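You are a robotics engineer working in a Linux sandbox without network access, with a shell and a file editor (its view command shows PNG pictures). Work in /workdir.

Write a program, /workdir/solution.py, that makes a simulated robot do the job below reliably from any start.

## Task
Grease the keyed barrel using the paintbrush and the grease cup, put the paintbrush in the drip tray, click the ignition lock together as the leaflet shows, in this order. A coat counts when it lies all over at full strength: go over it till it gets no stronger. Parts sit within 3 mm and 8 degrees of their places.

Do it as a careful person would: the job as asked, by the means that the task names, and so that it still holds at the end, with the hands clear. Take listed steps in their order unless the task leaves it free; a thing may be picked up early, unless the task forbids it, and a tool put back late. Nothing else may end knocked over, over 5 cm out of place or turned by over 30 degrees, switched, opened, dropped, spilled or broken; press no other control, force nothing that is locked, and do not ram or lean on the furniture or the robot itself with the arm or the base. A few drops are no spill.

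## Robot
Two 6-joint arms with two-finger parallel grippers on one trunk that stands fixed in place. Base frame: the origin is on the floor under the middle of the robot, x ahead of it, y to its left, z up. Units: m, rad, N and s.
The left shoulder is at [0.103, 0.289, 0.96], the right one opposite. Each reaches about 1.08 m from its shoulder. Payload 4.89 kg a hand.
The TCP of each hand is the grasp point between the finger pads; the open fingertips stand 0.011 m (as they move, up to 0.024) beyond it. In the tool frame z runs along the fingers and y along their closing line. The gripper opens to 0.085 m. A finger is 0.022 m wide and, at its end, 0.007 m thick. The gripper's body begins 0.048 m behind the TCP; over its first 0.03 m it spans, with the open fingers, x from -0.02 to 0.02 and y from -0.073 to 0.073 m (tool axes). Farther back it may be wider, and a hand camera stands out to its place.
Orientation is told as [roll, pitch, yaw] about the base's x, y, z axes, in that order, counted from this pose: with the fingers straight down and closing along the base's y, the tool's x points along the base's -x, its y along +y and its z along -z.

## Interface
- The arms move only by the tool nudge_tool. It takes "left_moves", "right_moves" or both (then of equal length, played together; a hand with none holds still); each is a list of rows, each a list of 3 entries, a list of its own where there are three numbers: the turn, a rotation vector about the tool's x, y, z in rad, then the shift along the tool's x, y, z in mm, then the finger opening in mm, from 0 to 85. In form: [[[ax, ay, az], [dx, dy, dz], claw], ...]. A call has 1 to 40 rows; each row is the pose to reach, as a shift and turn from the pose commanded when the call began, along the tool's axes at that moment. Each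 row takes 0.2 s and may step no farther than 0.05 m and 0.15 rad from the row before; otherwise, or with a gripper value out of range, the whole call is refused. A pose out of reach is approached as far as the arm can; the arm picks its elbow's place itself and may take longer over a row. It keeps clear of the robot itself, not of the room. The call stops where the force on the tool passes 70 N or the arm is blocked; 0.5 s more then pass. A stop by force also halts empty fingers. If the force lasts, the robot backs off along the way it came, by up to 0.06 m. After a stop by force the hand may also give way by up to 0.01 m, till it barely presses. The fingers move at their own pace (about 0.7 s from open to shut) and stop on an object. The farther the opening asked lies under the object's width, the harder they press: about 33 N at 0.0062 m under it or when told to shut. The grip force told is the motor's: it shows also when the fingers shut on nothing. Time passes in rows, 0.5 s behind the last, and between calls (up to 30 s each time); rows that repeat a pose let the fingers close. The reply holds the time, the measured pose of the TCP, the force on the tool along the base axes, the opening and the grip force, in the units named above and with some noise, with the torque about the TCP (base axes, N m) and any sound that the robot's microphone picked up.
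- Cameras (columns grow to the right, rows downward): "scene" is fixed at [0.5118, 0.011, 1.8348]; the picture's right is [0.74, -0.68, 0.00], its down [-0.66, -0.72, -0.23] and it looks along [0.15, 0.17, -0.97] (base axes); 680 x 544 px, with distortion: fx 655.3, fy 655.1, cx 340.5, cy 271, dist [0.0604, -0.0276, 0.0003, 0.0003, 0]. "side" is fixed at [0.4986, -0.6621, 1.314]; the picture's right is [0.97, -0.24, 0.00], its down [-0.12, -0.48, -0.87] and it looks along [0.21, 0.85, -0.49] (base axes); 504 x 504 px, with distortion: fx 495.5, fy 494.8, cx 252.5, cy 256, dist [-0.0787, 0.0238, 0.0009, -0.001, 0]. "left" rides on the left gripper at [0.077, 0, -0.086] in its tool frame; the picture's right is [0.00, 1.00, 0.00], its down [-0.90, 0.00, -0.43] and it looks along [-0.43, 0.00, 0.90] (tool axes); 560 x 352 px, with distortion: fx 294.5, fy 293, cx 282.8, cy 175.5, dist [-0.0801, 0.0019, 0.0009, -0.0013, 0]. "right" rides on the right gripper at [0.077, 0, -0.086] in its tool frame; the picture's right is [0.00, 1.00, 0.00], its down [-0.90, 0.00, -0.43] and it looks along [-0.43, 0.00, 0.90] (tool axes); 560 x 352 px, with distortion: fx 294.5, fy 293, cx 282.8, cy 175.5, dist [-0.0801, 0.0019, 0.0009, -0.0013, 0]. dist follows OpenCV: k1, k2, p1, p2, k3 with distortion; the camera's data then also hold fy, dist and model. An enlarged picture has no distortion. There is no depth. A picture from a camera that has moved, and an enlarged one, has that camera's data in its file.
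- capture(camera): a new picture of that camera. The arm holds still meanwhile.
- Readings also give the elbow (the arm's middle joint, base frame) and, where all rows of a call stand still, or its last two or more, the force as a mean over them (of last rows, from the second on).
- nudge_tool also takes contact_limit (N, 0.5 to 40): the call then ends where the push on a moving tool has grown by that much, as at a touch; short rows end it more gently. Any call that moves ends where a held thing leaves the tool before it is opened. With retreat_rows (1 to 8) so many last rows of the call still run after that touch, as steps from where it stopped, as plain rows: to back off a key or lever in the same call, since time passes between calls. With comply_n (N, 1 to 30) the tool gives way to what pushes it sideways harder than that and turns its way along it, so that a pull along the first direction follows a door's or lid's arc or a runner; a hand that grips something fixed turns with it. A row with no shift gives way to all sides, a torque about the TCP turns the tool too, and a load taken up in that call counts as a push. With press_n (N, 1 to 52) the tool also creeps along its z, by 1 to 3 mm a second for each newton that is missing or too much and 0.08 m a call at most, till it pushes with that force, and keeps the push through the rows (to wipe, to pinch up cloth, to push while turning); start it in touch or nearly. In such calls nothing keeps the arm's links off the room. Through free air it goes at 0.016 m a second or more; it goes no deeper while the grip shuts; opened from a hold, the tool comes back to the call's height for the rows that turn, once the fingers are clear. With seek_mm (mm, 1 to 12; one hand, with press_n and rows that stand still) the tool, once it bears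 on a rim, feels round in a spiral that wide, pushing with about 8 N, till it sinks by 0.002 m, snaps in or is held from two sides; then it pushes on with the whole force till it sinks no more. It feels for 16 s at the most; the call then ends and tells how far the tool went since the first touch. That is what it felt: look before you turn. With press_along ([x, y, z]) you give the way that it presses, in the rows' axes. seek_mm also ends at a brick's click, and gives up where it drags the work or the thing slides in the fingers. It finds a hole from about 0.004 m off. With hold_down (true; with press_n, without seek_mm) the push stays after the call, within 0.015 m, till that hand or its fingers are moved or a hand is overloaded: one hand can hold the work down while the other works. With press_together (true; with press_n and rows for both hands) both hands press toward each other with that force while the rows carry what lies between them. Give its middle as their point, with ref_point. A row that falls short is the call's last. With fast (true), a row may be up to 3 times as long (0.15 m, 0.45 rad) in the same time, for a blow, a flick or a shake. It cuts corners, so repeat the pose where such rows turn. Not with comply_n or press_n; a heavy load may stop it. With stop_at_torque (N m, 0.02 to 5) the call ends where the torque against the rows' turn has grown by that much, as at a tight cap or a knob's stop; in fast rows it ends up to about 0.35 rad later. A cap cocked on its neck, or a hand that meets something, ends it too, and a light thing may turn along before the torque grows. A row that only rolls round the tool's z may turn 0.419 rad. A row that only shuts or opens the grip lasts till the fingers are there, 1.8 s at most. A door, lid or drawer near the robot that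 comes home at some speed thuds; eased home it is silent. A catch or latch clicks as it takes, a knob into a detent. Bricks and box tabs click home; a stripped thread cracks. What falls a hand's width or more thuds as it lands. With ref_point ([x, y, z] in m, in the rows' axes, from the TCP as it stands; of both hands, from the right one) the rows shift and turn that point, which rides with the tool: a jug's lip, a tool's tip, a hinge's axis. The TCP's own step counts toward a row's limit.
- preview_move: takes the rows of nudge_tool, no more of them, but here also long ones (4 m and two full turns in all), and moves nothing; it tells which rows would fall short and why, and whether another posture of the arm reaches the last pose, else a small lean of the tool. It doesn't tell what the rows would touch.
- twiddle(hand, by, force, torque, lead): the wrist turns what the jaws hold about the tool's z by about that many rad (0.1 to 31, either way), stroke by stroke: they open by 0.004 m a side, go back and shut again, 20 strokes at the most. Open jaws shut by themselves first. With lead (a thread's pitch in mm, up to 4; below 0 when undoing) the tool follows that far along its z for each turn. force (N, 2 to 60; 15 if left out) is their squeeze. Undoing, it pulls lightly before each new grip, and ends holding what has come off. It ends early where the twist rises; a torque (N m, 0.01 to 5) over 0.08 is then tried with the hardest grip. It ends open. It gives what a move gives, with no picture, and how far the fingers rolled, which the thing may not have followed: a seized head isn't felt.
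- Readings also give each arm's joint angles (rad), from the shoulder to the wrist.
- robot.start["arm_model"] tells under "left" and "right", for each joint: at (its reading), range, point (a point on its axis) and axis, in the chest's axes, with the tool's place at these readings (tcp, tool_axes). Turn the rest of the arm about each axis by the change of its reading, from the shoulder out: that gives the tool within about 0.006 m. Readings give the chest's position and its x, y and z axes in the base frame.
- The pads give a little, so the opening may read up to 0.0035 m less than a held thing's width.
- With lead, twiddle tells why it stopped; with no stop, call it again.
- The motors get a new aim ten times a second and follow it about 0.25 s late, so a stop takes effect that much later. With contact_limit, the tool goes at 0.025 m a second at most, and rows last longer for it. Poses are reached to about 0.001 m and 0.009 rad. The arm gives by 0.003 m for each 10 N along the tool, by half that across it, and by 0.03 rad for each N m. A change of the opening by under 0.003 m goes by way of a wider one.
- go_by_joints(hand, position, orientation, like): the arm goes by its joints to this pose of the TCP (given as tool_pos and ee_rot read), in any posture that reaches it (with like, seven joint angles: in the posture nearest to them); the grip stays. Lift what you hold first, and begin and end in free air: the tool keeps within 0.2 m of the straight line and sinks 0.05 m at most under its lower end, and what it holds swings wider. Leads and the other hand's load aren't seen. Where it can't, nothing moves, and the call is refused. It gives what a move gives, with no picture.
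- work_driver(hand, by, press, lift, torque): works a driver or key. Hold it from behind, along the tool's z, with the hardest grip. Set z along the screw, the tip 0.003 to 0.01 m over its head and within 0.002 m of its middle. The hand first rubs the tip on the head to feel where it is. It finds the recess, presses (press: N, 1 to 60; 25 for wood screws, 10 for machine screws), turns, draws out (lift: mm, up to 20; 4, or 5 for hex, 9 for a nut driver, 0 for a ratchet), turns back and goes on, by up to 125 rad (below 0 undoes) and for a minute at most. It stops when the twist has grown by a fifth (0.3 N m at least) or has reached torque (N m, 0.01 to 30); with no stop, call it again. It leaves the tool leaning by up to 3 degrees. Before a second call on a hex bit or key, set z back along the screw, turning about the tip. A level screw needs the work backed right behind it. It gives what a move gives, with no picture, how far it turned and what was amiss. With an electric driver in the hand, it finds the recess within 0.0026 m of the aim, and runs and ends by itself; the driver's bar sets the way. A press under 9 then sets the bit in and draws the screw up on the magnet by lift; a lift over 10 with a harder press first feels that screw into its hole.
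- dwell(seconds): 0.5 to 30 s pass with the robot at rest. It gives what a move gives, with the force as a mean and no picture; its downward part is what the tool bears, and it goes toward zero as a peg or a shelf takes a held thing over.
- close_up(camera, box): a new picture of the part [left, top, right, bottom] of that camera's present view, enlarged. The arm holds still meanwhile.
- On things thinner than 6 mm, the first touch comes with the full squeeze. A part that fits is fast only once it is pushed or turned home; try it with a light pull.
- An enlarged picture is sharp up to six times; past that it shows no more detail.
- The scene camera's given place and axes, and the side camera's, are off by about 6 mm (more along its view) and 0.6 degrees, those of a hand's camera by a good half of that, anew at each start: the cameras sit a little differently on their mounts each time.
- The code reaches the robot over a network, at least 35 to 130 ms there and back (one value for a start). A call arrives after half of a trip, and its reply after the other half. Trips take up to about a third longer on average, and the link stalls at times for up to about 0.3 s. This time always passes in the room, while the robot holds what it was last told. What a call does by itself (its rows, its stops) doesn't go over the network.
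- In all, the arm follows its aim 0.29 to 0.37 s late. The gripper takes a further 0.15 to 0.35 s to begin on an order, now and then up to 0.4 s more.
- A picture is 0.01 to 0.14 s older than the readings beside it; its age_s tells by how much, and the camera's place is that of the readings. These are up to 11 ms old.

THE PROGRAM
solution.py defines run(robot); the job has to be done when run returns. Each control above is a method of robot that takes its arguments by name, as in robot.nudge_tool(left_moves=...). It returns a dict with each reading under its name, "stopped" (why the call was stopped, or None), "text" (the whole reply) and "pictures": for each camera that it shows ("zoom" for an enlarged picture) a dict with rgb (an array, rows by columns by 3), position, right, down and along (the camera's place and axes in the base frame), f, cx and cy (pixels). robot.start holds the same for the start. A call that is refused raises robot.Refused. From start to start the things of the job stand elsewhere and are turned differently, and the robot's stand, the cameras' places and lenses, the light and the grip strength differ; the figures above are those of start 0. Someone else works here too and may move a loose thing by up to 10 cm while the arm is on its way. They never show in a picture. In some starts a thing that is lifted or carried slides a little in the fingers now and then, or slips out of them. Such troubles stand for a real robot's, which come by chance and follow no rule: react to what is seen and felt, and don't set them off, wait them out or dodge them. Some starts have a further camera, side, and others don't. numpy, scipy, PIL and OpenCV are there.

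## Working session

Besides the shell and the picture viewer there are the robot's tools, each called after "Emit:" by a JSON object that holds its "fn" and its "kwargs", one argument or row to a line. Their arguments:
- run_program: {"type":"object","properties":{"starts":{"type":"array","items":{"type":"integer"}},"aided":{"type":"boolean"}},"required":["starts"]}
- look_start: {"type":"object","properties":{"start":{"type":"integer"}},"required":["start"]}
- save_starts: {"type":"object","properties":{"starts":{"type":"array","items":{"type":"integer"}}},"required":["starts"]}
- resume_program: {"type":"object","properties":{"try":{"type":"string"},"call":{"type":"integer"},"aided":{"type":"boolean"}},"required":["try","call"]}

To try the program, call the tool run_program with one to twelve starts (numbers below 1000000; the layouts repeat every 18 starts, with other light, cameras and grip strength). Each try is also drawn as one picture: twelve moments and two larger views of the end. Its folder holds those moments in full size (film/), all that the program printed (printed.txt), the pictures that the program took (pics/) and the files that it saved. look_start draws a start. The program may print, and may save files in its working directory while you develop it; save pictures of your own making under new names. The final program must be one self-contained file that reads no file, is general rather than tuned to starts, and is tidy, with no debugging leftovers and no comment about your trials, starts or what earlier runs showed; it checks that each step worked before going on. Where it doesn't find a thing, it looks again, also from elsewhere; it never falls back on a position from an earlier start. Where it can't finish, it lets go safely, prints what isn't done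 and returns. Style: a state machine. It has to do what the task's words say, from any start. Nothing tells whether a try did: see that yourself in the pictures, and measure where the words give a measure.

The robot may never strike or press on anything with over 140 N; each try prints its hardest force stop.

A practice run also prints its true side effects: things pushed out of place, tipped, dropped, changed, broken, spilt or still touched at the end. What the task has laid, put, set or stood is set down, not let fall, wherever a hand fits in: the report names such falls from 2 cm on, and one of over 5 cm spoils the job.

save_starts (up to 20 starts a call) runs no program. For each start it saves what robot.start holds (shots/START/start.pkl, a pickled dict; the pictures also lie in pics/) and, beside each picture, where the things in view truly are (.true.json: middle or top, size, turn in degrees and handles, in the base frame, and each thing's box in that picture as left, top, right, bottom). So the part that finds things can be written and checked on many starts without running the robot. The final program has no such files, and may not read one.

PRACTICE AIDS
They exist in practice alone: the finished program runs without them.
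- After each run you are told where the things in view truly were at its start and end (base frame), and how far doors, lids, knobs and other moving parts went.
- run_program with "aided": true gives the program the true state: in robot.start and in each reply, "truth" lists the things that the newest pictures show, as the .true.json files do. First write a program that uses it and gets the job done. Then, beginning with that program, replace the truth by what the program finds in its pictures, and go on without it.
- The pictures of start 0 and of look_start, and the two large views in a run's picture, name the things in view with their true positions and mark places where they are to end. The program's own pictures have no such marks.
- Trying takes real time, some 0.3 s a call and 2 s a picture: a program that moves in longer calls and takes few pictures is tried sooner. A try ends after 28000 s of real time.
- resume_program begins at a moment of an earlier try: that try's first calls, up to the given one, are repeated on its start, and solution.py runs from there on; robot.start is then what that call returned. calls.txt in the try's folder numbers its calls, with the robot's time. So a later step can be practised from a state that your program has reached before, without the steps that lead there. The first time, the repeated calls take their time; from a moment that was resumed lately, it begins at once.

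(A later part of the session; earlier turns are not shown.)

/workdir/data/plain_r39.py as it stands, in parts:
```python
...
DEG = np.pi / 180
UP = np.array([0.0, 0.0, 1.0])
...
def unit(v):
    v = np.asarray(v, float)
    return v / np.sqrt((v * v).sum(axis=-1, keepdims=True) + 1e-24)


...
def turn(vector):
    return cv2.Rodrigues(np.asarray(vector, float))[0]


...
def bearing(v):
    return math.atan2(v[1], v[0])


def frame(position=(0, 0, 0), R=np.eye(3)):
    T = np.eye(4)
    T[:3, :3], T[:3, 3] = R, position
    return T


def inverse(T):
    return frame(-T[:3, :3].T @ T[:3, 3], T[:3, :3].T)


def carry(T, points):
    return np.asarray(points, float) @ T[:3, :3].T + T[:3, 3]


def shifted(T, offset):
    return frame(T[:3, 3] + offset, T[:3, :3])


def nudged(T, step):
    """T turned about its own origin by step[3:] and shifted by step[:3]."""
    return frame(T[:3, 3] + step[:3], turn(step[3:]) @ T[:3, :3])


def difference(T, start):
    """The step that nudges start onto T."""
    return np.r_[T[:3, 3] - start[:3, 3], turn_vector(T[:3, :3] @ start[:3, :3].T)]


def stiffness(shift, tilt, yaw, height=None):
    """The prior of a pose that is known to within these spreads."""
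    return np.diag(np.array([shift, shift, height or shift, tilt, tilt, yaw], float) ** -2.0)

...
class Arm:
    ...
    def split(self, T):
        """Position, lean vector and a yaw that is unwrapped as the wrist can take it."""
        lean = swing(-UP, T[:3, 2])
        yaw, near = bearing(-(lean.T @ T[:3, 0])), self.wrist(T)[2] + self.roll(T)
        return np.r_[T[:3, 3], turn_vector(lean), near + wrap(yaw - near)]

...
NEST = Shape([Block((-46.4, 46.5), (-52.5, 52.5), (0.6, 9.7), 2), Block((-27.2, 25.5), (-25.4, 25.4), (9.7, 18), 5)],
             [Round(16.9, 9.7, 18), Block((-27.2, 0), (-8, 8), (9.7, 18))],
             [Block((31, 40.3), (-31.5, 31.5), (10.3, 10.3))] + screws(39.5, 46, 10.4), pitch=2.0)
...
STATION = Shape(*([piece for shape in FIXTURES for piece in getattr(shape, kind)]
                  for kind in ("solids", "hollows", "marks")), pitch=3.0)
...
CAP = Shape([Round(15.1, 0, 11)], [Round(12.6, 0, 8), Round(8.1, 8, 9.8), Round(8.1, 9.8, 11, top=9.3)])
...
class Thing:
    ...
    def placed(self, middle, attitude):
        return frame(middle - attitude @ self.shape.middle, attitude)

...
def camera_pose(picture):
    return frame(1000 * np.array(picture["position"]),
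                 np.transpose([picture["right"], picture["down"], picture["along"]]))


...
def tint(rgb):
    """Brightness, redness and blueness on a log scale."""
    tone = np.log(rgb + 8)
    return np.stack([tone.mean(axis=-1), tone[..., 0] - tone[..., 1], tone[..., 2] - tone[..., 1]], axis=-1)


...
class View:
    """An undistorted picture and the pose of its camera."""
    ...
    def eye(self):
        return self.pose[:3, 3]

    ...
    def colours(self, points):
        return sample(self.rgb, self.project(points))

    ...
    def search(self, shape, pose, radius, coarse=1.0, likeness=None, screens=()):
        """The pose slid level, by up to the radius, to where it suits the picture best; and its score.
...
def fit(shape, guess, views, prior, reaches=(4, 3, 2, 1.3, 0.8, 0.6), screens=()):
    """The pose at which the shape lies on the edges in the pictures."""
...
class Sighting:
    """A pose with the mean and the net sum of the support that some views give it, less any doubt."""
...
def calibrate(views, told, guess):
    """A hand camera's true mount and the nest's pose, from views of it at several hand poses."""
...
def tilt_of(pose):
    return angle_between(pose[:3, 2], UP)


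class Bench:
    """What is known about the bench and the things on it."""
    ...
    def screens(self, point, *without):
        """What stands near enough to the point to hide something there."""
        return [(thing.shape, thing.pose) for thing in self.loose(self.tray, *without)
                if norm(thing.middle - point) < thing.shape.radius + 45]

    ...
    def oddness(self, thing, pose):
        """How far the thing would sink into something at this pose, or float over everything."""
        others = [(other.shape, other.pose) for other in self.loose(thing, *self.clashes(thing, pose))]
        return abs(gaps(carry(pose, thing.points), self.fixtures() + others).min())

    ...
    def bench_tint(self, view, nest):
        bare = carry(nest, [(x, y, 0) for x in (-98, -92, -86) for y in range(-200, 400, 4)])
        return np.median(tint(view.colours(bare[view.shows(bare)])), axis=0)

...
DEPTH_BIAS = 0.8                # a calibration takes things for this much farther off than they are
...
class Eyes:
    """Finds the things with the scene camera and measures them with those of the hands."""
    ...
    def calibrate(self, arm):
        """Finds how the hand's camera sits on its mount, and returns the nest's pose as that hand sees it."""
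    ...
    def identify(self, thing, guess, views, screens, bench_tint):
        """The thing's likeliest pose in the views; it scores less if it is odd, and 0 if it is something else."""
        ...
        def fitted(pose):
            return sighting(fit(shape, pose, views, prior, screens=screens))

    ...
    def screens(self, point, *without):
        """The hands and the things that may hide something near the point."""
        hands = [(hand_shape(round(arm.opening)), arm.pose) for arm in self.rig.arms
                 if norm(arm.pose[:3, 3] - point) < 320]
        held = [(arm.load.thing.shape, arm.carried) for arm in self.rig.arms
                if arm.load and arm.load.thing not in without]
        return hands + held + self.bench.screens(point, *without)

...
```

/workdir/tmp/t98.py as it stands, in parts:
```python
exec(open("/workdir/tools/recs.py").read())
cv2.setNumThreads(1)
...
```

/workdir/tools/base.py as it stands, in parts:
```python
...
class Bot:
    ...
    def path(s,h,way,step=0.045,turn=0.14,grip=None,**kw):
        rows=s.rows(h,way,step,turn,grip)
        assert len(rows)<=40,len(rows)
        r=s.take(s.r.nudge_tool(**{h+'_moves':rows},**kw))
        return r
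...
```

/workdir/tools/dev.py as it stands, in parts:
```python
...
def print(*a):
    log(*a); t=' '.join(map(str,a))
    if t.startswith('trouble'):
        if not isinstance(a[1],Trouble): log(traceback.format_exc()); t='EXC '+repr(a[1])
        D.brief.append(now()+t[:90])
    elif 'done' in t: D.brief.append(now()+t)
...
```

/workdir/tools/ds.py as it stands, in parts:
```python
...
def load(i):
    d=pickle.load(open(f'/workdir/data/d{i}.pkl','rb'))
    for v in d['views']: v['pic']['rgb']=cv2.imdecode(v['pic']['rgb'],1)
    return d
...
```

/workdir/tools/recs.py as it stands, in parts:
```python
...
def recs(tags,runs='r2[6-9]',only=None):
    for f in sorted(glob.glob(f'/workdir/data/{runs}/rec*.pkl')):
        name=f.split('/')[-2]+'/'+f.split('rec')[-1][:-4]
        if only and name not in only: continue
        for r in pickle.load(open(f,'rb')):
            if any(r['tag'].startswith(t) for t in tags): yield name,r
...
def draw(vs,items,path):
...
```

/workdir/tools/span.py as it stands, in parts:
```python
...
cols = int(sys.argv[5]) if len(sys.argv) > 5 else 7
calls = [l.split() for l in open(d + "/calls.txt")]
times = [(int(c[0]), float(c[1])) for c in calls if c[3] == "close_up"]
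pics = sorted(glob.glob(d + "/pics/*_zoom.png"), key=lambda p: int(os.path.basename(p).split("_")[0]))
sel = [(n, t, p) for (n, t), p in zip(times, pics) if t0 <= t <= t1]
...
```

```bash
cd /workdir; cat src/50_bench.py; sed -n 1,70p src/70_hands.py
```

```text
# ---------------------------------------------------------------- the bench

WORK_AREA = np.array([[-215.0, -255.0], [235.0, 420.0]])
FAR = 12.0


def gaps(points, obstacles, far=FAR):
    """The least distance, up to far, from the points to each obstacle."""
    found, columns = [], np.vstack([np.transpose(points), np.ones(len(points))])
    for shape, pose in obstacles:
        local, half = inverse(pose)[:3] @ columns, shape.high - shape.middle + far
        near = local[:, (np.abs(local - shape.middle[:, None]) < half[:, None]).all(axis=0)]
        found.append(min(far, shape.distance(near.T).min()) if near.size else far)
    return np.array(found or [far])


def tilt_of(pose):
    return angle_between(pose[:3, 2], UP)


class Bench:
    """What is known about the bench and the things on it."""

    def __init__(self):
        self.nest = None
        self.leaflet = frame((160, 0, 0))       # its foot, in the nest's frame
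        self.parts = lock_parts()
        self.barrel = self.parts[-1]
        self.cup, self.tray, self.brush = grease_kit()
        self.things = [self.cup, self.tray, self.brush, *self.parts]
        self.fitted = []

    def at(self, x, y, z=0.0):
        return carry(self.nest, (x, y, z))

    def grid(self, low, high, pitch):
        return np.array([self.at(x, y) for x in np.arange(low[0], high[0], pitch)
                         for y in np.arange(low[1], high[1], pitch)])

    def fixtures(self):
        return [(shape, self.nest) for shape in (TABLE, *FIXTURES)]

    def loose(self, *without):
        return [thing for thing in self.things if thing.pose is not None and thing not in without]

    def obstacles(self, *without):
        keep_out = [(LEAFLET, self.nest @ self.leaflet @ LEAFLET_SLOPE), (NEXT_STATION, self.nest)]
        return self.fixtures() + keep_out + [(thing.shape, thing.pose) for thing in self.loose(*without)]

    def screens(self, point, *without):
        """What stands near enough to the point to hide something there."""
        return [(thing.shape, thing.pose) for thing in self.loose(self.tray, *without)
                if norm(thing.middle - point) < thing.shape.radius + 45]

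    def rested(self, thing, pose, way):
        """The pose moved along the upward way till the thing just lies on what is under it."""
        supports = self.fixtures() + [(t.shape, t.pose) for t in (self.tray,) if t.pose is not None and t is not thing]
        pose = shifted(pose, 24 * way / way[2])
        for _ in range(8):
            pose = shifted(pose, -way * gaps(carry(pose, thing.points), supports).min())
        return pose

    def oddness(self, thing, pose):
        """How far the thing would sink into something at this pose, or float over everything."""
        others = [(other.shape, other.pose) for other in self.loose(thing, *self.clashes(thing, pose))]
        return abs(gaps(carry(pose, thing.points), self.fixtures() + others).min())

    def clashes(self, thing, pose):
        """The other things that are believed to be just where the thing would be at this pose."""
        middle = carry(pose, thing.shape.middle)
        others = [] if thing is self.tray else self.loose(thing, self.tray, *self.fitted)
        return [other for other in others if norm(other.middle - middle) < 12
                or thing.shape.distance(carry(inverse(pose), [other.middle]))[0] < 0]

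    def bench_tint(self, view, nest):
        bare = carry(nest, [(x, y, 0) for x in (-98, -92, -86) for y in range(-200, 400, 4)])
        return np.median(tint(view.colours(bare[view.shows(bare)])), axis=0)

    def find_leaflet(self, view):
        """Its foot is the line behind the work at which a view of the bench turns brighter the most."""
        strips = np.array([[(side * x, y, 0) for x in (1.5, 4, 8) for y in range(-160, 170, 8)] for side in (-1, 1)])

        def contrast(foot):
            before, behind = tint(view.colours(carry(self.nest @ foot, strips)))[..., 0].mean(axis=1)
            return behind - before

        feet = [frame((x, 0, 0), spin(yaw * DEG)) for x in range(165, 250, 2) for yaw in range(-16, 17)]
        self.leaflet = max((foot for foot in feet if contrast(foot) > 0.15), key=contrast, default=self.leaflet)

    def mask(self, view, thing):
        """How far each pixel counts in a search for the thing: not beyond the work area, and little on other things."""
        (x0, y0), (x1, y1) = WORK_AREA
        areas = [(carry(place, list(itertools.product(xs, ys, [0]))), value) for place, xs, ys, value in (
            (self.nest, (x0, x1), (y0, y1), 1.0), (self.nest, (85, x1), (280, y1), 0.4),
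            (self.nest @ self.leaflet, (8, 120), (-240, 220), 0.0))]
        areas += [(carry(other.pose, other.points), 0.3) for other in self.loose(thing, self.tray)]
        mask = np.zeros(view.rgb.shape[:2], np.float32)
        for points, value in areas:
            cv2.fillConvexPoly(mask, cv2.convexHull(view.project(points).astype(np.int32)), value)
        return mask

    def likeness(self, view, thing):
        """How like the thing's colour each pixel is; as metal mirrors and glares, no colour is ruled out."""
        tints = tint(cv2.GaussianBlur(view.rgb, (0, 0), 1)) - self.bench_tint(view, self.nest)
        off = (tints - thing.colour) / thing.spread
        return np.float32(self.mask(view, thing) * (0.25 + 0.75 / (1 + np.sum(off ** 2, axis=2) ** 2)))

    def sifted(self, view, thing):
        """The view to seek a thing in: for a part, one without the edges of the fixtures and of the grease kit."""
        known = [(shape, self.nest) for shape in FIXTURES] + [(kit.shape, kit.pose) for kit in self.loose(*self.parts)]
        return view.without(known) if thing in self.parts else view

    def scan(self, view, thing, tilts):
        """Pairs of pose and score for where the thing may be in a view of the whole work area."""
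        shape, view, likeness, tried = thing.shape, self.sifted(view, thing), self.likeness(view, thing), []
        size = np.ptp(WORK_AREA, axis=0)
        cell = size / ((3, 4) if shape.high[2] < 60 and shape.radius < 100 else (1, 1))
        xs, ys = (np.arange(*span) for span in zip(WORK_AREA[0] + cell / 2, WORK_AREA[1], cell))
        for attitude in thing.attitudes(tilts, 90 * DEG, 7 if shape.radius > 100 else 10):
            lift = 4 - ((shape.body - shape.middle) @ attitude[2]).min()
            for x, y in itertools.product(xs, ys):
                guess = thing.placed(self.at(x, y, lift), attitude)
                tried.append(view.search(shape, guess, 0.53 * max(cell), 2.0, likeness))
        spots = []
        for pose, _ in sorted(tried, key=lambda entry: -entry[1]):
            near = sum(norm(carry(pose, shape.middle) - carry(spot, shape.middle)) < 20 for spot in spots)
            if near < 2 and len(spots) < 10:
                spots.append(pose)
        found = []
        for pose in spots:
            pose = self.rested(thing, pose, unit(view.eye - carry(pose, shape.middle)))
            prior = stiffness(4, 0.2 if thing in self.parts else 0.003, 0.2, height=1)
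            pose = fit(shape, pose, [view], prior, shape.pitch * np.array([3, 2.3, 1.5, 1]))
            found.append(view.search(shape, pose, 0, likeness=likeness))
        return found

    def free_spots(self, thing, count=2):
        """Flat places, well apart, where the thing can stand clear of the others and of the nest."""
        places = [(other, other.last_seen if other.pose is None else other.pose) for other in self.things]
        others = np.vstack([carry(pose, other.points[::4]) for other, pose in places
                            if other is not thing and pose is not None])

        def merit(point):
            room = min(np.linalg.norm((others - point)[:, :2], axis=1).min(), norm(point - self.at(0, 0)) - 35)
            return min(room, 85) - 0.08 * norm(point - self.at(-50, 120))

        chosen = []
        rim = np.array([min(thing.shape.radius + 4, 34) * level(angle) for angle in ANY_YAW[::3]] + [np.zeros(3)])
        for point in sorted(self.grid((-155, 40), (70, 330), 15), key=merit, reverse=True):
            if len(chosen) < count and all(norm(point - other) > 55 for other in chosen):
                heights = [10 - gaps([place + 10 * UP], self.fixtures()).min() for place in point + rim]
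                if np.ptp(heights) < 0.5:
                    chosen.append(point + heights[0] * UP)
        return chosen

    def twist(self, part):
        """By how much a part is turned from the way that the leaflet shows."""
        yaw = bearing(self.nest[:3, :3].T @ part.pose[:3, 0])
        return (yaw + part.period / 2) % part.period - part.period / 2 if part.period else 0.0

    def seated(self, part, depth=1.8):
        """Whether a part is in its place, turned rightly, and down to within this depth."""
        if part.pose is None:
            return False
        off = part.pose[:3, 3] - self.at(0, 0, part.seat)
        upright = tilt_of(part.pose) < 6 * DEG and abs(self.twist(part)) < 7 * DEG
        return upright and norm(off[:2]) < 2.6 and -2 < off[2] < depth

    def under_brush(self, part):
        if self.brush.pose is None or part is self.brush:
            return False
        risen = np.vstack([carry(part.pose, part.points) + height * UP for height in range(8, 50, 8)])
        return gaps(risen, [(BRUSH, self.brush.pose)]).min() < 0

    def holds(self, part):
        return part in self.fitted and self.seated(part)

    def brush_in_tray(self):
        if self.brush.pose is None or self.tray.pose is None:
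            return False
        local = carry(inverse(self.tray.pose) @ self.brush.pose, [(0, 0, 0), (0, 0, BRUSH.high[2])])
        return bool(np.all(np.abs(local) < (30, 151, 14)))

# ---------------------------------------------------------------- handling things

DOWN = 3.0      # a part that is this near its place has passed every rim
MOST_SLACK = 2.0


class Hands:
    """Picks things up, sets them down and fits the parts of the lock."""

    def __init__(self, rig, bench, pilot, eyes, planner):
        self.rig, self.bench, self.pilot, self.eyes, self.planner = rig, bench, pilot, eyes, planner

    def grip(self, thing, plan):
        arm, hold = plan.arm, inverse(thing.pose) @ plan.grasp
        thing.letdowns += (thing.middle,)
        self.pilot.go(arm, shifted(plan.grasp, HOVER * way_out(plan.grasp)), plan.grip.span)
        self.eyes.confirm(arm, thing, 0.3 * thing.shape.radius, 0.75 * min(thing.sure, thing.score))
        grasp = thing.pose @ hold
        if norm(grasp[:3, 3] - plan.grasp[:3, 3]) > 9:
            raise Trouble(f"the {thing.name} has moved")
        arm.move(shifted(grasp, HOVER * way_out(grasp)))
        if not arm.feel(grasp, 4, step=4.0) or norm(arm.pose[:3, 3] - grasp[:3, 3]) < 3:
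            arm.settle(grasp)
            arm.set_jaw(0)
        if not -3.5 < arm.opening - plan.grip.width < 1.5:
            self.withdraw(arm, plan.grip)
            thing.lose()
            raise Trouble(f"the {arm.side} hand did not get hold of the {thing.name}")
        missed = carry(inverse(arm.pose), grasp[:3, 3]) * (1, 0, 1)
        arm.load, arm.clicked = Load(thing, shifted(inverse(hold), missed), plan.grip), False
        thing.pose, thing.letdowns = None, ()

    def pick(self, thing, plan):
        self.grip(thing, plan)
        self.rise(plan.arm)

    @staticmethod
    def rise(arm):
        arm.move(shifted(arm.aim, HOVER * way_out(arm.aim)), step=14.0)

    def withdraw(self, arm, grip):
        arm.set_jaw(grip.span)
        self.rise(arm)

    def let_go(self, arm):
        thing, grip = arm.load.thing, arm.load.grip
        thing.pose, thing.clicked, arm.load = arm.carried, thing.snaps and arm.clicked, None
        self.withdraw(arm, grip)

    def hover(self, arm, goal):
        """Brings the load to just over its goal."""
        obstacles, points = self.bench.obstacles(), arm.load.thing.points
        lift = next((h for h in range(8, 70, 2) if gaps(carry(goal, points) + h * UP, obstacles).min() > 7.5), 70)
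        hand = goal @ inverse(arm.load.seat)
        self.pilot.go(arm, shifted(hand, (lift + 12) * UP))
        if arm.feel(shifted(hand, lift * UP), 3, step=4.0):
            arm.move(shifted(arm.aim, 8 * UP))
        return lift

    def line_up(self, arm, goal, lift):
        """Puts the load straight over its goal, and returns the hand's pose at the goal."""
        hand = goal @ inverse(arm.load.seat)
        if self.pilot.clearance(arm, [shifted(hand, lift * UP)]) < -1:
            raise Trouble(f"the {arm.load.thing.name} has shifted in the fingers too far")
        arm.move(shifted(hand, lift * UP), step=10.0)
        arm.settle(shifted(hand, lift * UP))
        return hand

    def put(self, arm, goal):
        """Sets the load down at the goal."""
```

```bash
cd /workdir; export OMP_NUM_THREADS=1; cat tmp/t98.py; cat > tools/plain.py <<'EOF'
exec(open('/workdir/tools/recs.py').read())
import json, os
TOLD = frame([77, 0, -86], np.transpose([[0, 1, 0], unit(np.array([-0.903, 0, -0.429])), unit(np.array([-0.429, 0, 0.903]))]))
class Plain:
    def __init__(self, d, nest_xy):
        calls = [l.split() for l in open(d + "/calls.txt")]
        ns = [int(c[0]) for c in calls if c[3] == "close_up"]
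        pics = sorted(glob.glob(d + "/pics/*_zoom.png"), key=lambda p: int(os.path.basename(p).split("_")[0]))
        self.pics, self.ns, self.fix, self.tints = dict(zip(ns, pics)), ns, {}, {}
        nests = []
        for side, k in (("left", 1), ("right", 5)):
            g = frame([*nest_xy, 740])
            wide = self.view(ns[k])
            g = fit(NEST, wide.search(STATION, g, 45)[0], [wide], stiffness(5, 0.003, 0.03))
            self.tints[side] = Bench().bench_tint(wide, g)
            m, n, q = calibrate([self.view(x) for x in ns[k + 1:k + 4]], TOLD, g)
            self.fix[side] = inverse(TOLD) @ shifted(m, (0, 0, -DEPTH_BIAS)); nests.append(shifted(n, DEPTH_BIAS * UP))
        self.nest = nudged(nests[0], difference(nests[1], nests[0]) / 2)
    def view(self, n, side=None, distance=210):
        p = json.load(open(self.pics[n].replace(".png", ".json"))); p["rgb"] = cv2.imread(self.pics[n])[..., ::-1]
        pose = camera_pose(p); u, _, vt = np.linalg.svd(pose[:3, :3]); pose[:3, :3] = u @ vt
        return View(p, pose @ (self.fix[side] if side else np.eye(4)), distance)
EOF
cat > tmp/t301.py <<'EOF'
exec(open('/workdir/tools/plain.py').read())
P = Plain('data/r40/040_start148', (766.5, -17)); print(P.nest, P.tints)
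b = Bench(); b.nest = P.nest
for p in b.parts[:4]:
    p.pose = b.nest @ frame(p.seat * UP); b.fitted.append(p)
b.tray.pose = frame((867.5, -107, 740)); b.brush.pose = frame((868, 20, 748), turn([90 * DEG, 0, 0]))
b.cup.pose = frame((737, -204, 740))
E = Eyes(types.SimpleNamespace(arms=[]), b, None); cap = b.parts[4]
ims = []
for side, ns in [("left", (524, 526)), ("left", (578, 580)), ("left", (582, 584)), ("left", (638, 640)), ("left", (696, 698)),
                 ("right", (586, 588)), ("right", (590, 592)), ("right", (630, 632)), ("right", (642, 644))]:
    vs = [P.view(n, side) for n in ns]
    pt = carry(vs[0].pose, (0, 0, 210))
    g = cap.placed(pt, np.eye(3)); t = time.time()
    s = E.identify(cap, g, vs, b.screens(pt, cap), P.tints[side])
    inside = carry(s.pose, CAP.body)
    col = np.median(np.vstack([tint(v.colours(inside)) for v in vs]), axis=0) - P.tints[side]
    print(ns, pt, carry(s.pose, CAP.middle), f"tilt {tilt_of(s.pose)/DEG:.0f} head {bearing(s.pose[:3,2])/DEG:.0f} score {s.score:.2f} raw {Sighting(CAP, s.pose, vs, ()).score:.2f} odd {b.oddness(cap, s.pose):.1f}", (100 * col).round(), f"{time.time()-t:.1f}s")
    ims.append(cv2.resize(draw(vs, [(CAP, s.pose, ())], None), None, fx=.7, fy=.7, interpolation=cv2.INTER_AREA))
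ims += [ims[0] * 0] * (len(ims) % 2)
cv2.imwrite('tmp/o.jpg', np.vstack([np.hstack(ims[i:i + 2]) for i in range(0, len(ims), 2)]))
EOF
python3 tmp/t301.py
```

```text
exec(open("/workdir/tools/recs.py").read())
cv2.setNumThreads(1)
for name,r in recs(['ins_otor'],'r33',['r33/93']):
    if r['n'] not in (69,95,340,344): continue
    b,E,th=world(r); vs=views(r); g=r['guess']; th.pose=None; sc=b.screens(carry(g,th.shape.middle),th)
    s=E.identify(th,g,vs,sc,np.array([4.6,-0.16,-0.1])); print(r['n'],s.pose[:3,3]-b.nest[:3,3],tilt_of(s.pose)/DEG,s.score,flush=True)
[[  1.    0.   -0.  766. ]
 [ -0.    1.    0.  -17.2]
 [  0.   -0.    1.  740. ]
 [  0.    0.    0.    1. ]] {'left': array([ 4.8, -0.2, -0. ], dtype=float32), 'right': array([ 4.9, -0.2, -0. ], dtype=float32)}
(524, 526) [635.9 127.2 761.4] [637.9 127.2 756.5] tilt 88 head 8 score 0.56 raw 0.56 odd 1.3 [-7.  6.  2.] 1.4s
(578, 580) [639.4 126.4 756.6] [637.7 127.4 756.3] tilt 89 head 7 score 0.59 raw 0.59 odd 1.1 [-9.  7.  2.] 1.6s
(582, 584) [641.  127.4 757.2] [637.4 127.3 756.5] tilt 90 head -173 score 0.57 raw 0.57 odd 1.4 [-9.  5.  1.] 1.3s
(638, 640) [638.5 129.  756.9] [637.7 127.2 756.5] tilt 88 head 8 score 0.57 raw 0.57 odd 1.3 [-4.  6.  2.] 1.2s
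(696, 698) [639.8 125.7 757.5] [637.8 127.2 756.1] tilt 89 head 7 score 0.58 raw 0.58 odd 0.9 [-6.  7.  3.] 1.2s
(586, 588) [ 857.1 -252.   766.1] [ 865.4 -226.5  754.9] tilt 103 head -174 score 0.64 raw 0.66 odd 1.1 [-40.  12.   5.] 1.7s
(590, 592) [ 863.2 -237.4  757.9] [ 863.9 -222.3  754.9] tilt 109 head 179 score 0.55 raw 0.70 odd 1.3 [-36.  12.   5.] 1.4s
(630, 632) [ 865.3 -226.2  756.2] [ 869.7 -224.4  748.6] tilt 102 head -177 score 0.00 raw 0.62 odd 7.4 [-34.  28. -44.] 1.4s
(642, 644) [ 855.9 -251.7  767.3] [ 865.3 -226.4  754.3] tilt 102 head -176 score 0.66 raw 0.66 odd 1.7 [-38.  12.   5.] 1.7s
```

View /workdir/tmp/o.jpg

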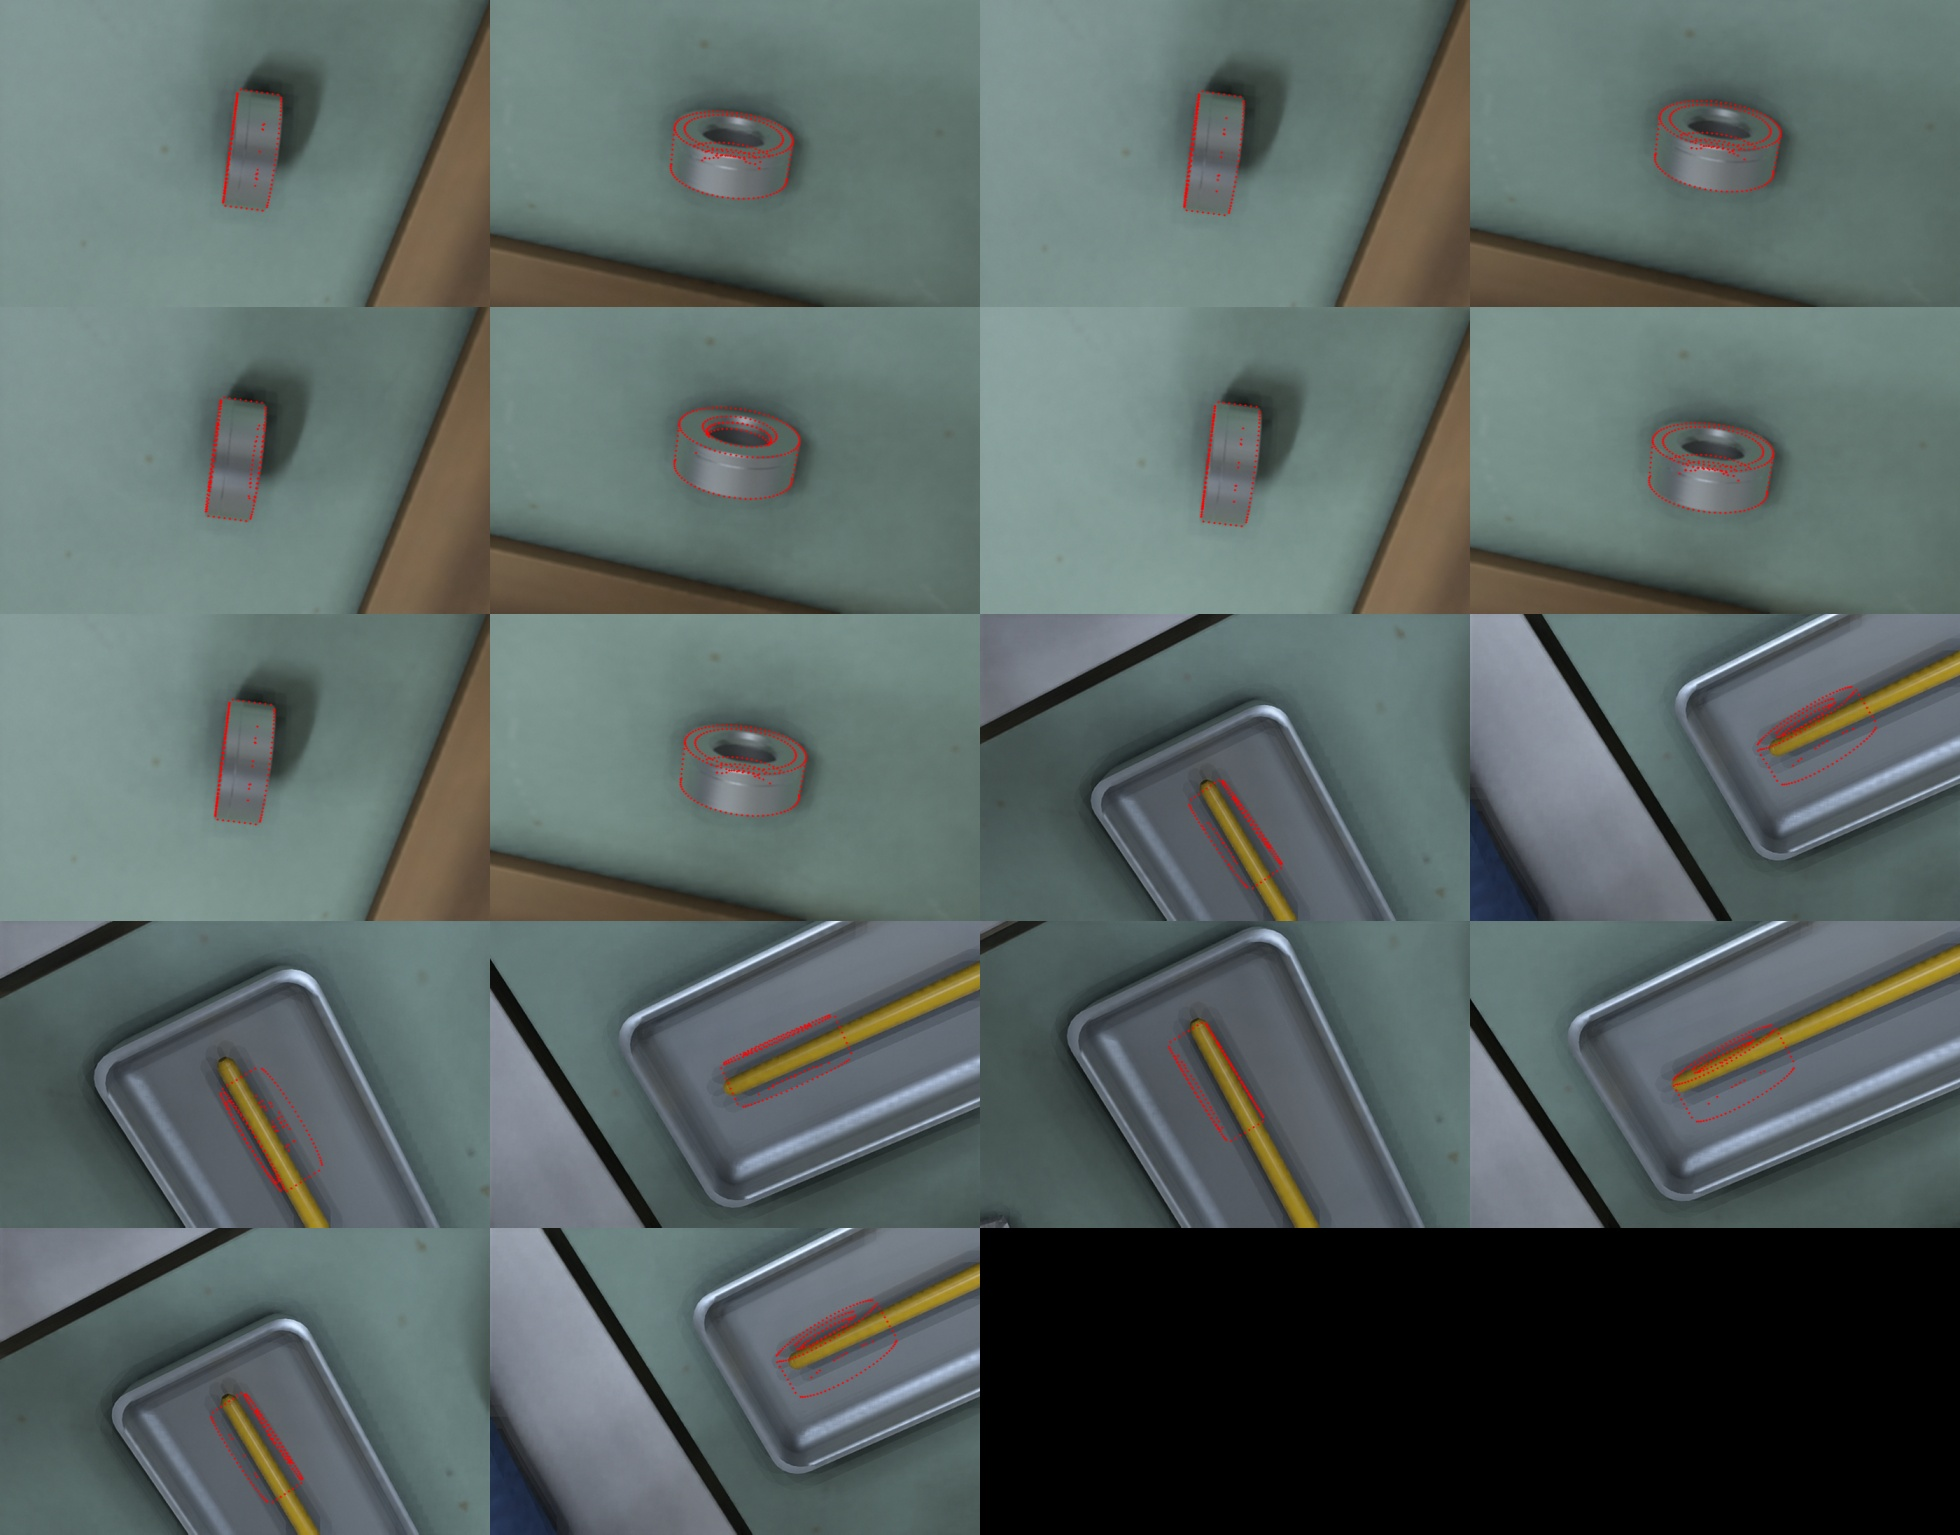

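```bash
cd /workdir; sed -n 500,527p data/r40/040_start148/calls.txt | tr '\n' ';'; echo; sed -n 558,572p data/r40/040_start148/calls.txt | tr '\n' ';'; echo; sed -n '/^class Shape/,$p' src/20_shapes.py; cat tools/dev.py; cat src/60_pilot.py
```

```text
500 1121.6 s nudge_tool;501 1121.8 s close_up;502 1144.0 s nudge_tool;503 1144.2 s close_up;504 1145.4 s nudge_tool;505 1148.4 s nudge_tool;506 1149.5 s nudge_tool;507 1150.9 s nudge_tool;508 1151.9 s nudge_tool;509 1153.4 s nudge_tool;510 1159.3 s nudge_tool;511 1160.9 s nudge_tool;512 1166.2 s nudge_tool;513 1166.3 s close_up;514 1166.5 s close_up;515 1167.8 s nudge_tool;516 1168.8 s nudge_tool;517 1169.9 s nudge_tool;518 1171.5 s nudge_tool;519 1172.9 s nudge_tool;520 1174.0 s nudge_tool;521 1175.4 s nudge_tool;522 1180.7 s nudge_tool;523 1185.9 s nudge_tool;524 1186.1 s close_up;525 1190.3 s nudge_tool;526 1190.5 s close_up;527 1196.8 s nudge_tool;
558 1260.9 s nudge_tool;559 1261.1 s close_up;560 1267.5 s nudge_tool;561 1267.7 s close_up;562 1268.8 s nudge_tool;563 1271.0 s nudge_tool;564 1272.0 s nudge_tool;565 1273.0 s nudge_tool;566 1274.7 s nudge_tool;567 1276.1 s nudge_tool;568 1277.5 s nudge_tool;569 1282.0 s nudge_tool;570 1286.6 s nudge_tool;571 1286.8 s close_up;572 1287.0 s close_up;
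class Shape:
    """A body made of solids less hollows, with marks drawn on it."""
    SIGHT = np.geomspace(1.0, 70.0, 22)[:, None, None]

    def __init__(self, solids, hollows=(), marks=(), pitch=1.3):
        self.solids, self.hollows, self.marks, self.pitch = solids, hollows, marks, pitch
        samples = np.vstack([piece.edges(pitch) for piece in (*solids, *hollows)])
        self.samples = np.vstack([samples[self.on_corner(samples)]] + [m.edges(pitch) for m in marks])
        corners = np.vstack([piece.bounds() for piece in solids])
        self.low, self.high = corners.min(axis=0), corners.max(axis=0)
        self.middle, self.radius = (self.low + self.high) / 2, norm(self.high - self.low) / 2

    @cached_property
    def body(self):
        """Points spread through the inside."""
        axes = (np.arange(a + 0.4, b, 1.5 * self.pitch) for a, b in zip(self.low, self.high))
        grid = np.stack(np.meshgrid(*axes), axis=-1).reshape(-1, 3)
        return grid[self.distance(grid) < 0]

    @cached_property
    def skin(self):
        """Points on the edges and along the walls."""
        walls = [piece.flanks(1e4 * level(angle), 4 * self.pitch)
                 for piece in self.solids for angle in np.arange(4) * np.pi / 4]
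        return np.vstack([self.samples] + walls)[:, :3]

    def distance(self, points):
        """About how far the points lie outside the body."""
        p = np.ascontiguousarray(np.moveaxis(points, -1, 0), np.float32)
        outside = reduce(np.minimum, (piece.distance(p) for piece in self.solids))
        return reduce(np.maximum, (-piece.distance(p) for piece in self.hollows), outside)

    def on_corner(self, samples):
        first = unit(np.cross(samples[:, 3:], np.where(abs(samples[:, 5:]) > 0.5, level(0), UP)))
        second = np.cross(samples[:, 3:], first)
        angles = (np.arange(16) + 0.5)[:, None, None] * np.pi / 8
        around = samples[:, :3] + 0.3 * (np.cos(angles) * first + np.sin(angles) * second)
        return ~np.isin(np.sum(self.distance(around) < 0, axis=0), (0, 8, 16))

    def hides(self, points, eye, flare=0.0):
        """Whether the lines of sight, which flare by this angle, run into the body."""
        return (self.distance(points + self.SIGHT * unit(eye - points)) - flare * self.SIGHT[..., 0]).min(axis=0) < -0.2

    def outline(self, eye):
        """Points and tangents of the edges that show from this place in the body's frame."""
        samples = np.vstack([self.samples] + [piece.flanks(eye, self.pitch) for piece in self.solids])
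        sight = unit(eye - samples[:, :3])
        broadside = np.abs(np.sum(sight * samples[:, 3:], axis=1)) < 0.95
        samples = samples[broadside & ~self.hides(samples[:, :3], eye)]
        return samples[:, :3], samples[:, 3:]



# ======== dev layer
import re,time as _t,traceback,pickle,builtins
np.set_printoptions(precision=1,suppress=True,linewidth=200)
class D: truth={}; handled={}; rec=[]; job=None; n=0; t0=_t.process_time(); f=open('log.txt','w'); brief=[]
def now(): return f"{D.job.rig.readings['time']:6.1f} #{D.n:<4d}" if D.job else ''
def log(*a): builtins.print(now(),*a,file=D.f,flush=True)
def print(*a):
    log(*a); t=' '.join(map(str,a))
    if t.startswith('trouble'):
        if not isinstance(a[1],Trouble): log(traceback.format_exc()); t='EXC '+repr(a[1])
        D.brief.append(now()+t[:90])
    elif 'done' in t: D.brief.append(now()+t)
_call=Rig.call
def call(s,name,**kw):
    if s.readings['time']>globals().get('LIMIT',3200): raise KeyboardInterrupt
    r=_call(s,name,**kw); D.n+=1
    for t in r.get('truth') or []:
        o=D.truth.get(t['name']); D.truth[t['name']]=t; k=lambda t:1000*np.array(t.get('centre') or t['top'])
        if o and norm((k(o)-k(t))[:2])>3 and not any(a.load and a.load.thing.name==t['name'] for a in s.arms) and D.n-D.handled.get(t['name'],-99)>8: log('    MOVED',t['name'],k(o),k(t),o.get('yaw'),t.get('yaw'),t.get('tilt'))
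    D.handled.update({a.load.thing.name:D.n for a in s.arms if a.load})
    extra=[l for l in r['text'].split('\n') if l and not re.match(r'(left_|right_|chest|time|truth|picture|left joints|right joints)',l)]
    if name!='close_up' and (r['stopped'] or extra): log('    ~',[e[:110] for e in extra])
    return r
Rig.call=call
def rel(p): return p-D.job.bench.nest[:3,3]
def pd(T): return f"{rel(T[:3,3])} t{tilt_of(T)/DEG:.0f} y{bearing(T[:3,0])/DEG:.0f}"
def err(th,T):
    t=D.truth.get(th.name)
    if not t or 'centre' not in t: return ''
    return f"| err{carry(T,th.shape.middle)-1000*np.array(t['centre'])} Tt{t.get('tilt')} Ty{t.get('yaw')}"
def snap(tag,views,items,**more):
    D.rec.append(dict(n=D.n,tag=tag,pose=items[0][1],truth=dict(D.truth),nest=D.job.bench.nest,arms=[(a.pose,a.opening) for a in D.job.rig.arms],known={t.name:t.pose for t in D.job.bench.things},**more,
        views=[dict(jpg=cv2.imencode('.jpg',v.rgb.astype(np.uint8),[1,95])[1],pose=v.pose,f=v.f,cx=v.centre[0],cy=v.centre[1],distance=v.distance) for v in views]))
    ims=[]
    for v in views:
        im=cv2.resize(v.rgb.astype(np.uint8),None,fx=1.25,fy=1.25,interpolation=cv2.INTER_CUBIC)
        for (sh,T,sc),col in zip(items,((255,0,0),(0,255,0),(0,255,255))):
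            for u in (v.project(v.edges(sh,T,sc)[0])+.5)*1.25-.5: cv2.circle(im,(int(u[0]*8),int(u[1]*8)),7,col,-1,cv2.LINE_AA,3)
        ims.append(cv2.resize(im,(700,438)))
    cv2.imwrite(f'v{D.n:04d}_{tag}.jpg',np.hstack(ims)[...,::-1],[1,80])
def hook(cls,name,after=None,before=None):
    f=getattr(cls,name); static=isinstance(cls.__dict__[name],staticmethod)
    def g(*a,**k):
        if before: before(*a,**k)
        r=f(*a,**k)
        if after: after(r,*a,**k)
        return r
    setattr(cls,name,staticmethod(g) if static else g)
_S=Sighting.__init__
def S(s,shape,pose,views,screens,doubt=0.0): _S(s,shape,pose,views,screens,doubt); s.a=(shape,views,screens)
Sighting.__init__=S
_polish=polish
def polish(*a): D.seen=_polish(*a); D.seens=(getattr(D,'seens',[])+[D.seen])[-2:]; return D.seen
def a_inspect(r,s,th,g): log('  inspect',th.name,pd(r.pose),f's{r.score:.2f} raw{D.seen.score:.2f} guess{rel(carry(g,th.shape.middle))}',err(th,r.pose)); snap('ins_'+th.name[-4:].strip(),r.a[1],[(th.shape,r.pose,r.a[2])],guess=g)
hook(Eyes,'inspect',a_inspect)
_refine=Eyes.refine
def refine(s,th,views,*a,**k):
    p=th.pose
    try: _refine(s,th,views,*a,**k)
    finally:
        b=D.seen; d=difference(b.pose,p)
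        log('  refine',th.name,pd(b.pose),f's{b.score:.2f} d{d[:3]}{d[3:]/DEG}',err(th,b.pose)); snap('ref_'+th.name[-4:].strip(),views,[(th.shape,b.pose,b.a[2])],guess=p)
Eyes.refine=refine
_weigh=Eyes.weigh_up
def weigh(s,arm,views,*a,**k):
    p=arm.load.seat; th=arm.load.thing; g=arm.carried
    if not views: log('  weigh: no views'); return False
    try: return _weigh(s,arm,views,*a,**k)
    finally:
        b=min(D.seens,key=lambda x:np.abs(x.pose-arm.carried).sum()); d=difference(inverse(arm.pose)@b.pose,p)
        log('  weigh',th.name,pd(b.pose),f's{b.score:.2f} v{len(views)} tool d{d[:3]}{d[3:]/DEG}',err(th,b.pose)); snap('wei_'+th.name[-4:].strip(),views,[(th.shape,b.pose,b.a[2])],guess=g,side=arm.side)
Eyes.weigh_up=weigh
hook(Eyes,'calibrate',lambda r,s,arm:log('  cal',arm.side,r[:3,3],f'{bearing(r[:3,0])/DEG:.2f}',(r[:3,3]-1000*np.array(D.truth['paintbrush']['centre'])-[124.95,76.9,-25]) if 'paintbrush' in D.truth else ''))
def b_grip(s,th,p):
    h=inverse(th.pose)@p.grasp; log('  grip',th.name,p.arm.side,f'c{p.cost:.1f} w{p.grip.width} a{angle_between(h[:3,2],-UP)/DEG:.0f} z{carry(h,[0,0,tip_length(p.grip.width)])[2]:.0f} lean{angle_between(p.grasp[:3,2],-UP)/DEG:.0f} goal',pd(p.goal))
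hook(Hands,'grip',lambda r,s,th,p:log(f'  gripped w={p.arm.opening:.1f} f={float(p.arm.reading("gripper_force")):.0f}'),b_grip)
def foot(arm): return f"{pd(arm.carried) if arm.load else rel(arm.pose[:3,3])} F{arm.reading('ft_force')}"
hook(Arm,'feel',lambda r,arm,goal,*a,**k:log('   feel',arm.side,'touched' if r else 'free',foot(arm),'left',goal[:3,3]-arm.pose[:3,3]) if r or arm.load else None)
hook(Arm,'press',lambda r,arm,way,f,*a,**k:log('   press',f,k,foot(arm)))
hook(Hands,'line_up',lambda r,s,arm,goal,lift:log('   lined up',pd(arm.carried),'goal',pd(goal)))
_search=View.search
def search(s,shape,pose,radius,*a,**k):
    r=_search(s,shape,pose,radius,*a,**k)
    if radius==3 and 'likeness' in k: D.scores.append(round(r[1],2))
    return r
View.search=search
D.scores=[]
def a_survey(r,s):
    if D.scores: log('  scores',D.scores)
    D.scores=[]
hook(Eyes,'survey',a_survey)
def a_over(v,s):
    cv2.imwrite(f'v{D.n:04d}_over.jpg',v.rgb.astype(np.uint8)[...,::-1],[1,92]); D.rec.append(dict(n=D.n,tag='over',truth=dict(D.truth),nest=s.bench.nest,known={t.name:t.pose for t in s.bench.things},views=[dict(jpg=cv2.imencode('.jpg',v.rgb.astype(np.uint8),[1,95])[1],pose=v.pose,f=v.f,cx=v.centre[0],cy=v.centre[1],distance=v.distance)]))
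hook(Eyes,'overview',a_over)
_look=Camera.look
def look(s,*a): D.view=_look(s,*a); return D.view
Camera.look=look
def a_strength(r,s,side): log('  strength',side,np.round(100*r).astype(int).T.tolist()); snap(f'coat{side}',[D.view],[(Shape([Block((6.6,6.7),(-2.8,2.8),(7.6,26.2),0.01,axis=0)]),s.holder.carried@frame(R=spin(side*np.pi/2+WAFERS)),())],barrel=s.holder.carried)
hook(Painter,'strength',a_strength)
hook(Arm,'ease',lambda r,arm:log('   eased',foot(arm)))
hook(Hands,'withdraw',None,lambda s,arm,w:log('   let go',arm.side,f'w={arm.opening:.1f}'))
hook(Painter,'choose_spot',lambda r,s:log('  spot',rel(s.spot)))
hook(Pilot,'make_way',None,lambda s,arm,*a:log('   make way',arm.side,a) if arm.load else None)
def run(robot):
    D.truth={t['name']:t for t in robot.start.get('truth') or []}
    job=D.job=Job(robot); job.MOST_TROUBLES=globals().get('TROUBLES',20)
    try:
        if 'setup' in globals(): setup(job)
        job.run()
    except KeyboardInterrupt: D.brief.append('TIME LIMIT')
    except Exception: log(traceback.format_exc()); D.brief.append('CRASH')
    pickle.dump(D.rec,open('rec.pkl','wb'))
    builtins.print('\n'.join(D.brief),f'cpu {_t.process_time()-D.t0:.0f}s calls {D.n}')
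# ---------------------------------------------------------------- moving about

class Pilot:
    """Takes the hands from place to place over the things on the bench."""

    def __init__(self, rig, bench):
        self.rig, self.bench = rig, bench

    @staticmethod
    def outline(arm):
        """Points of the hand and of what it holds, in the tool's frame."""
        load = arm.load
        hand = hand_shape(load.grip.width if load else arm.jaw).samples[::2, :3]
        return np.vstack([hand, carry(load.seat, load.thing.points)]) if load else hand

    @staticmethod
    def lowest(pose, points):
        return carry(pose, points)[:, 2].min()

    def clearance(self, arm, poses):
        points, obstacles = self.outline(arm), self.bench.obstacles()
        return min(gaps(arm_points(arm, pose, points), obstacles).min() for pose in poses)

    def route(self, arm, goal):
        """Up, across and down to the goal, and nowhere higher than the things on the way make it."""
        points = self.outline(arm)

        def raised(pose, height):
            return arm.drawn_in(shifted(pose, UP * max(0, self.bench.nest[2, 3] + height - self.lowest(pose, points))))

        def height_at(pose):
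            merits = {}
            for height in range(40 if arm.load else 80, 161, 10):
                clear = self.clearance(arm, [raised(pose, height)])
                merits[height] = min(clear, FAR - 1) - height / 100
                if clear > FAR - 1:
                    break
            return max(merits, key=merits.get)

        poses = [arm.aim] + arm.steps([goal], 22, 0.069)
        heights = [height_at(pose) for pose in poses]
        way = [raised(pose, max(heights[max(0, k - 3):k + 4])) for k, pose in enumerate(poses)]
        return [way[0], *way[:-1:2], way[-1], way[-1], goal, goal]

    def spread(self, arm, jaw):
        """Has an empty hand open so far on its next move, and lifts it first if it has no room for that."""
        cramped = gaps(carry(arm.aim, hand_shape(jaw).samples[:, :3]), self.bench.obstacles()).min() < 6
        if cramped and jaw > arm.jaw:
            arm.move(arm.drawn_in(shifted(arm.aim, 45 * UP)))
        arm.jaw = jaw

    def fly(self, arm, goal):
        arm.move(*self.route(arm, goal), step=49.0)

    def go(self, arm, goal, jaw=None):
        """Moves a hand to the goal, once the other one is out of the way."""
        if jaw is not None and arm.load is None:
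            self.spread(arm, jaw)
        way, other = self.route(arm, goal), self.rig.other(arm)
        if min(arm.room(pose, other) for pose in way) < (0 if other.load else 25):
            self.make_way(other)
        arm.move(*way, step=49.0)

    def make_way(self, arm):
        """Takes an empty hand to its rest, and a loaded one to its own side of the work area."""
        if arm.load:
            here = carry(arm.carried, arm.load.thing.shape.middle)
            there = self.bench.at(-110, 45 + 215 * arm.outward, 75)
            swung = spin(arm.heading(there) - arm.heading(here))
            goal = frame(there + swung @ (arm.aim[:3, 3] - here), swung @ arm.aim[:3, :3])
            goal = arm.drawn_in(shifted(goal, UP * (there[2] - self.lowest(goal, self.outline(arm)))))
        else:
            self.spread(arm, WIDE)
            goal = arm.rest
        if norm(arm.aim[:3, 3] - goal[:3, 3]) > 10:
            self.fly(arm, goal)
```

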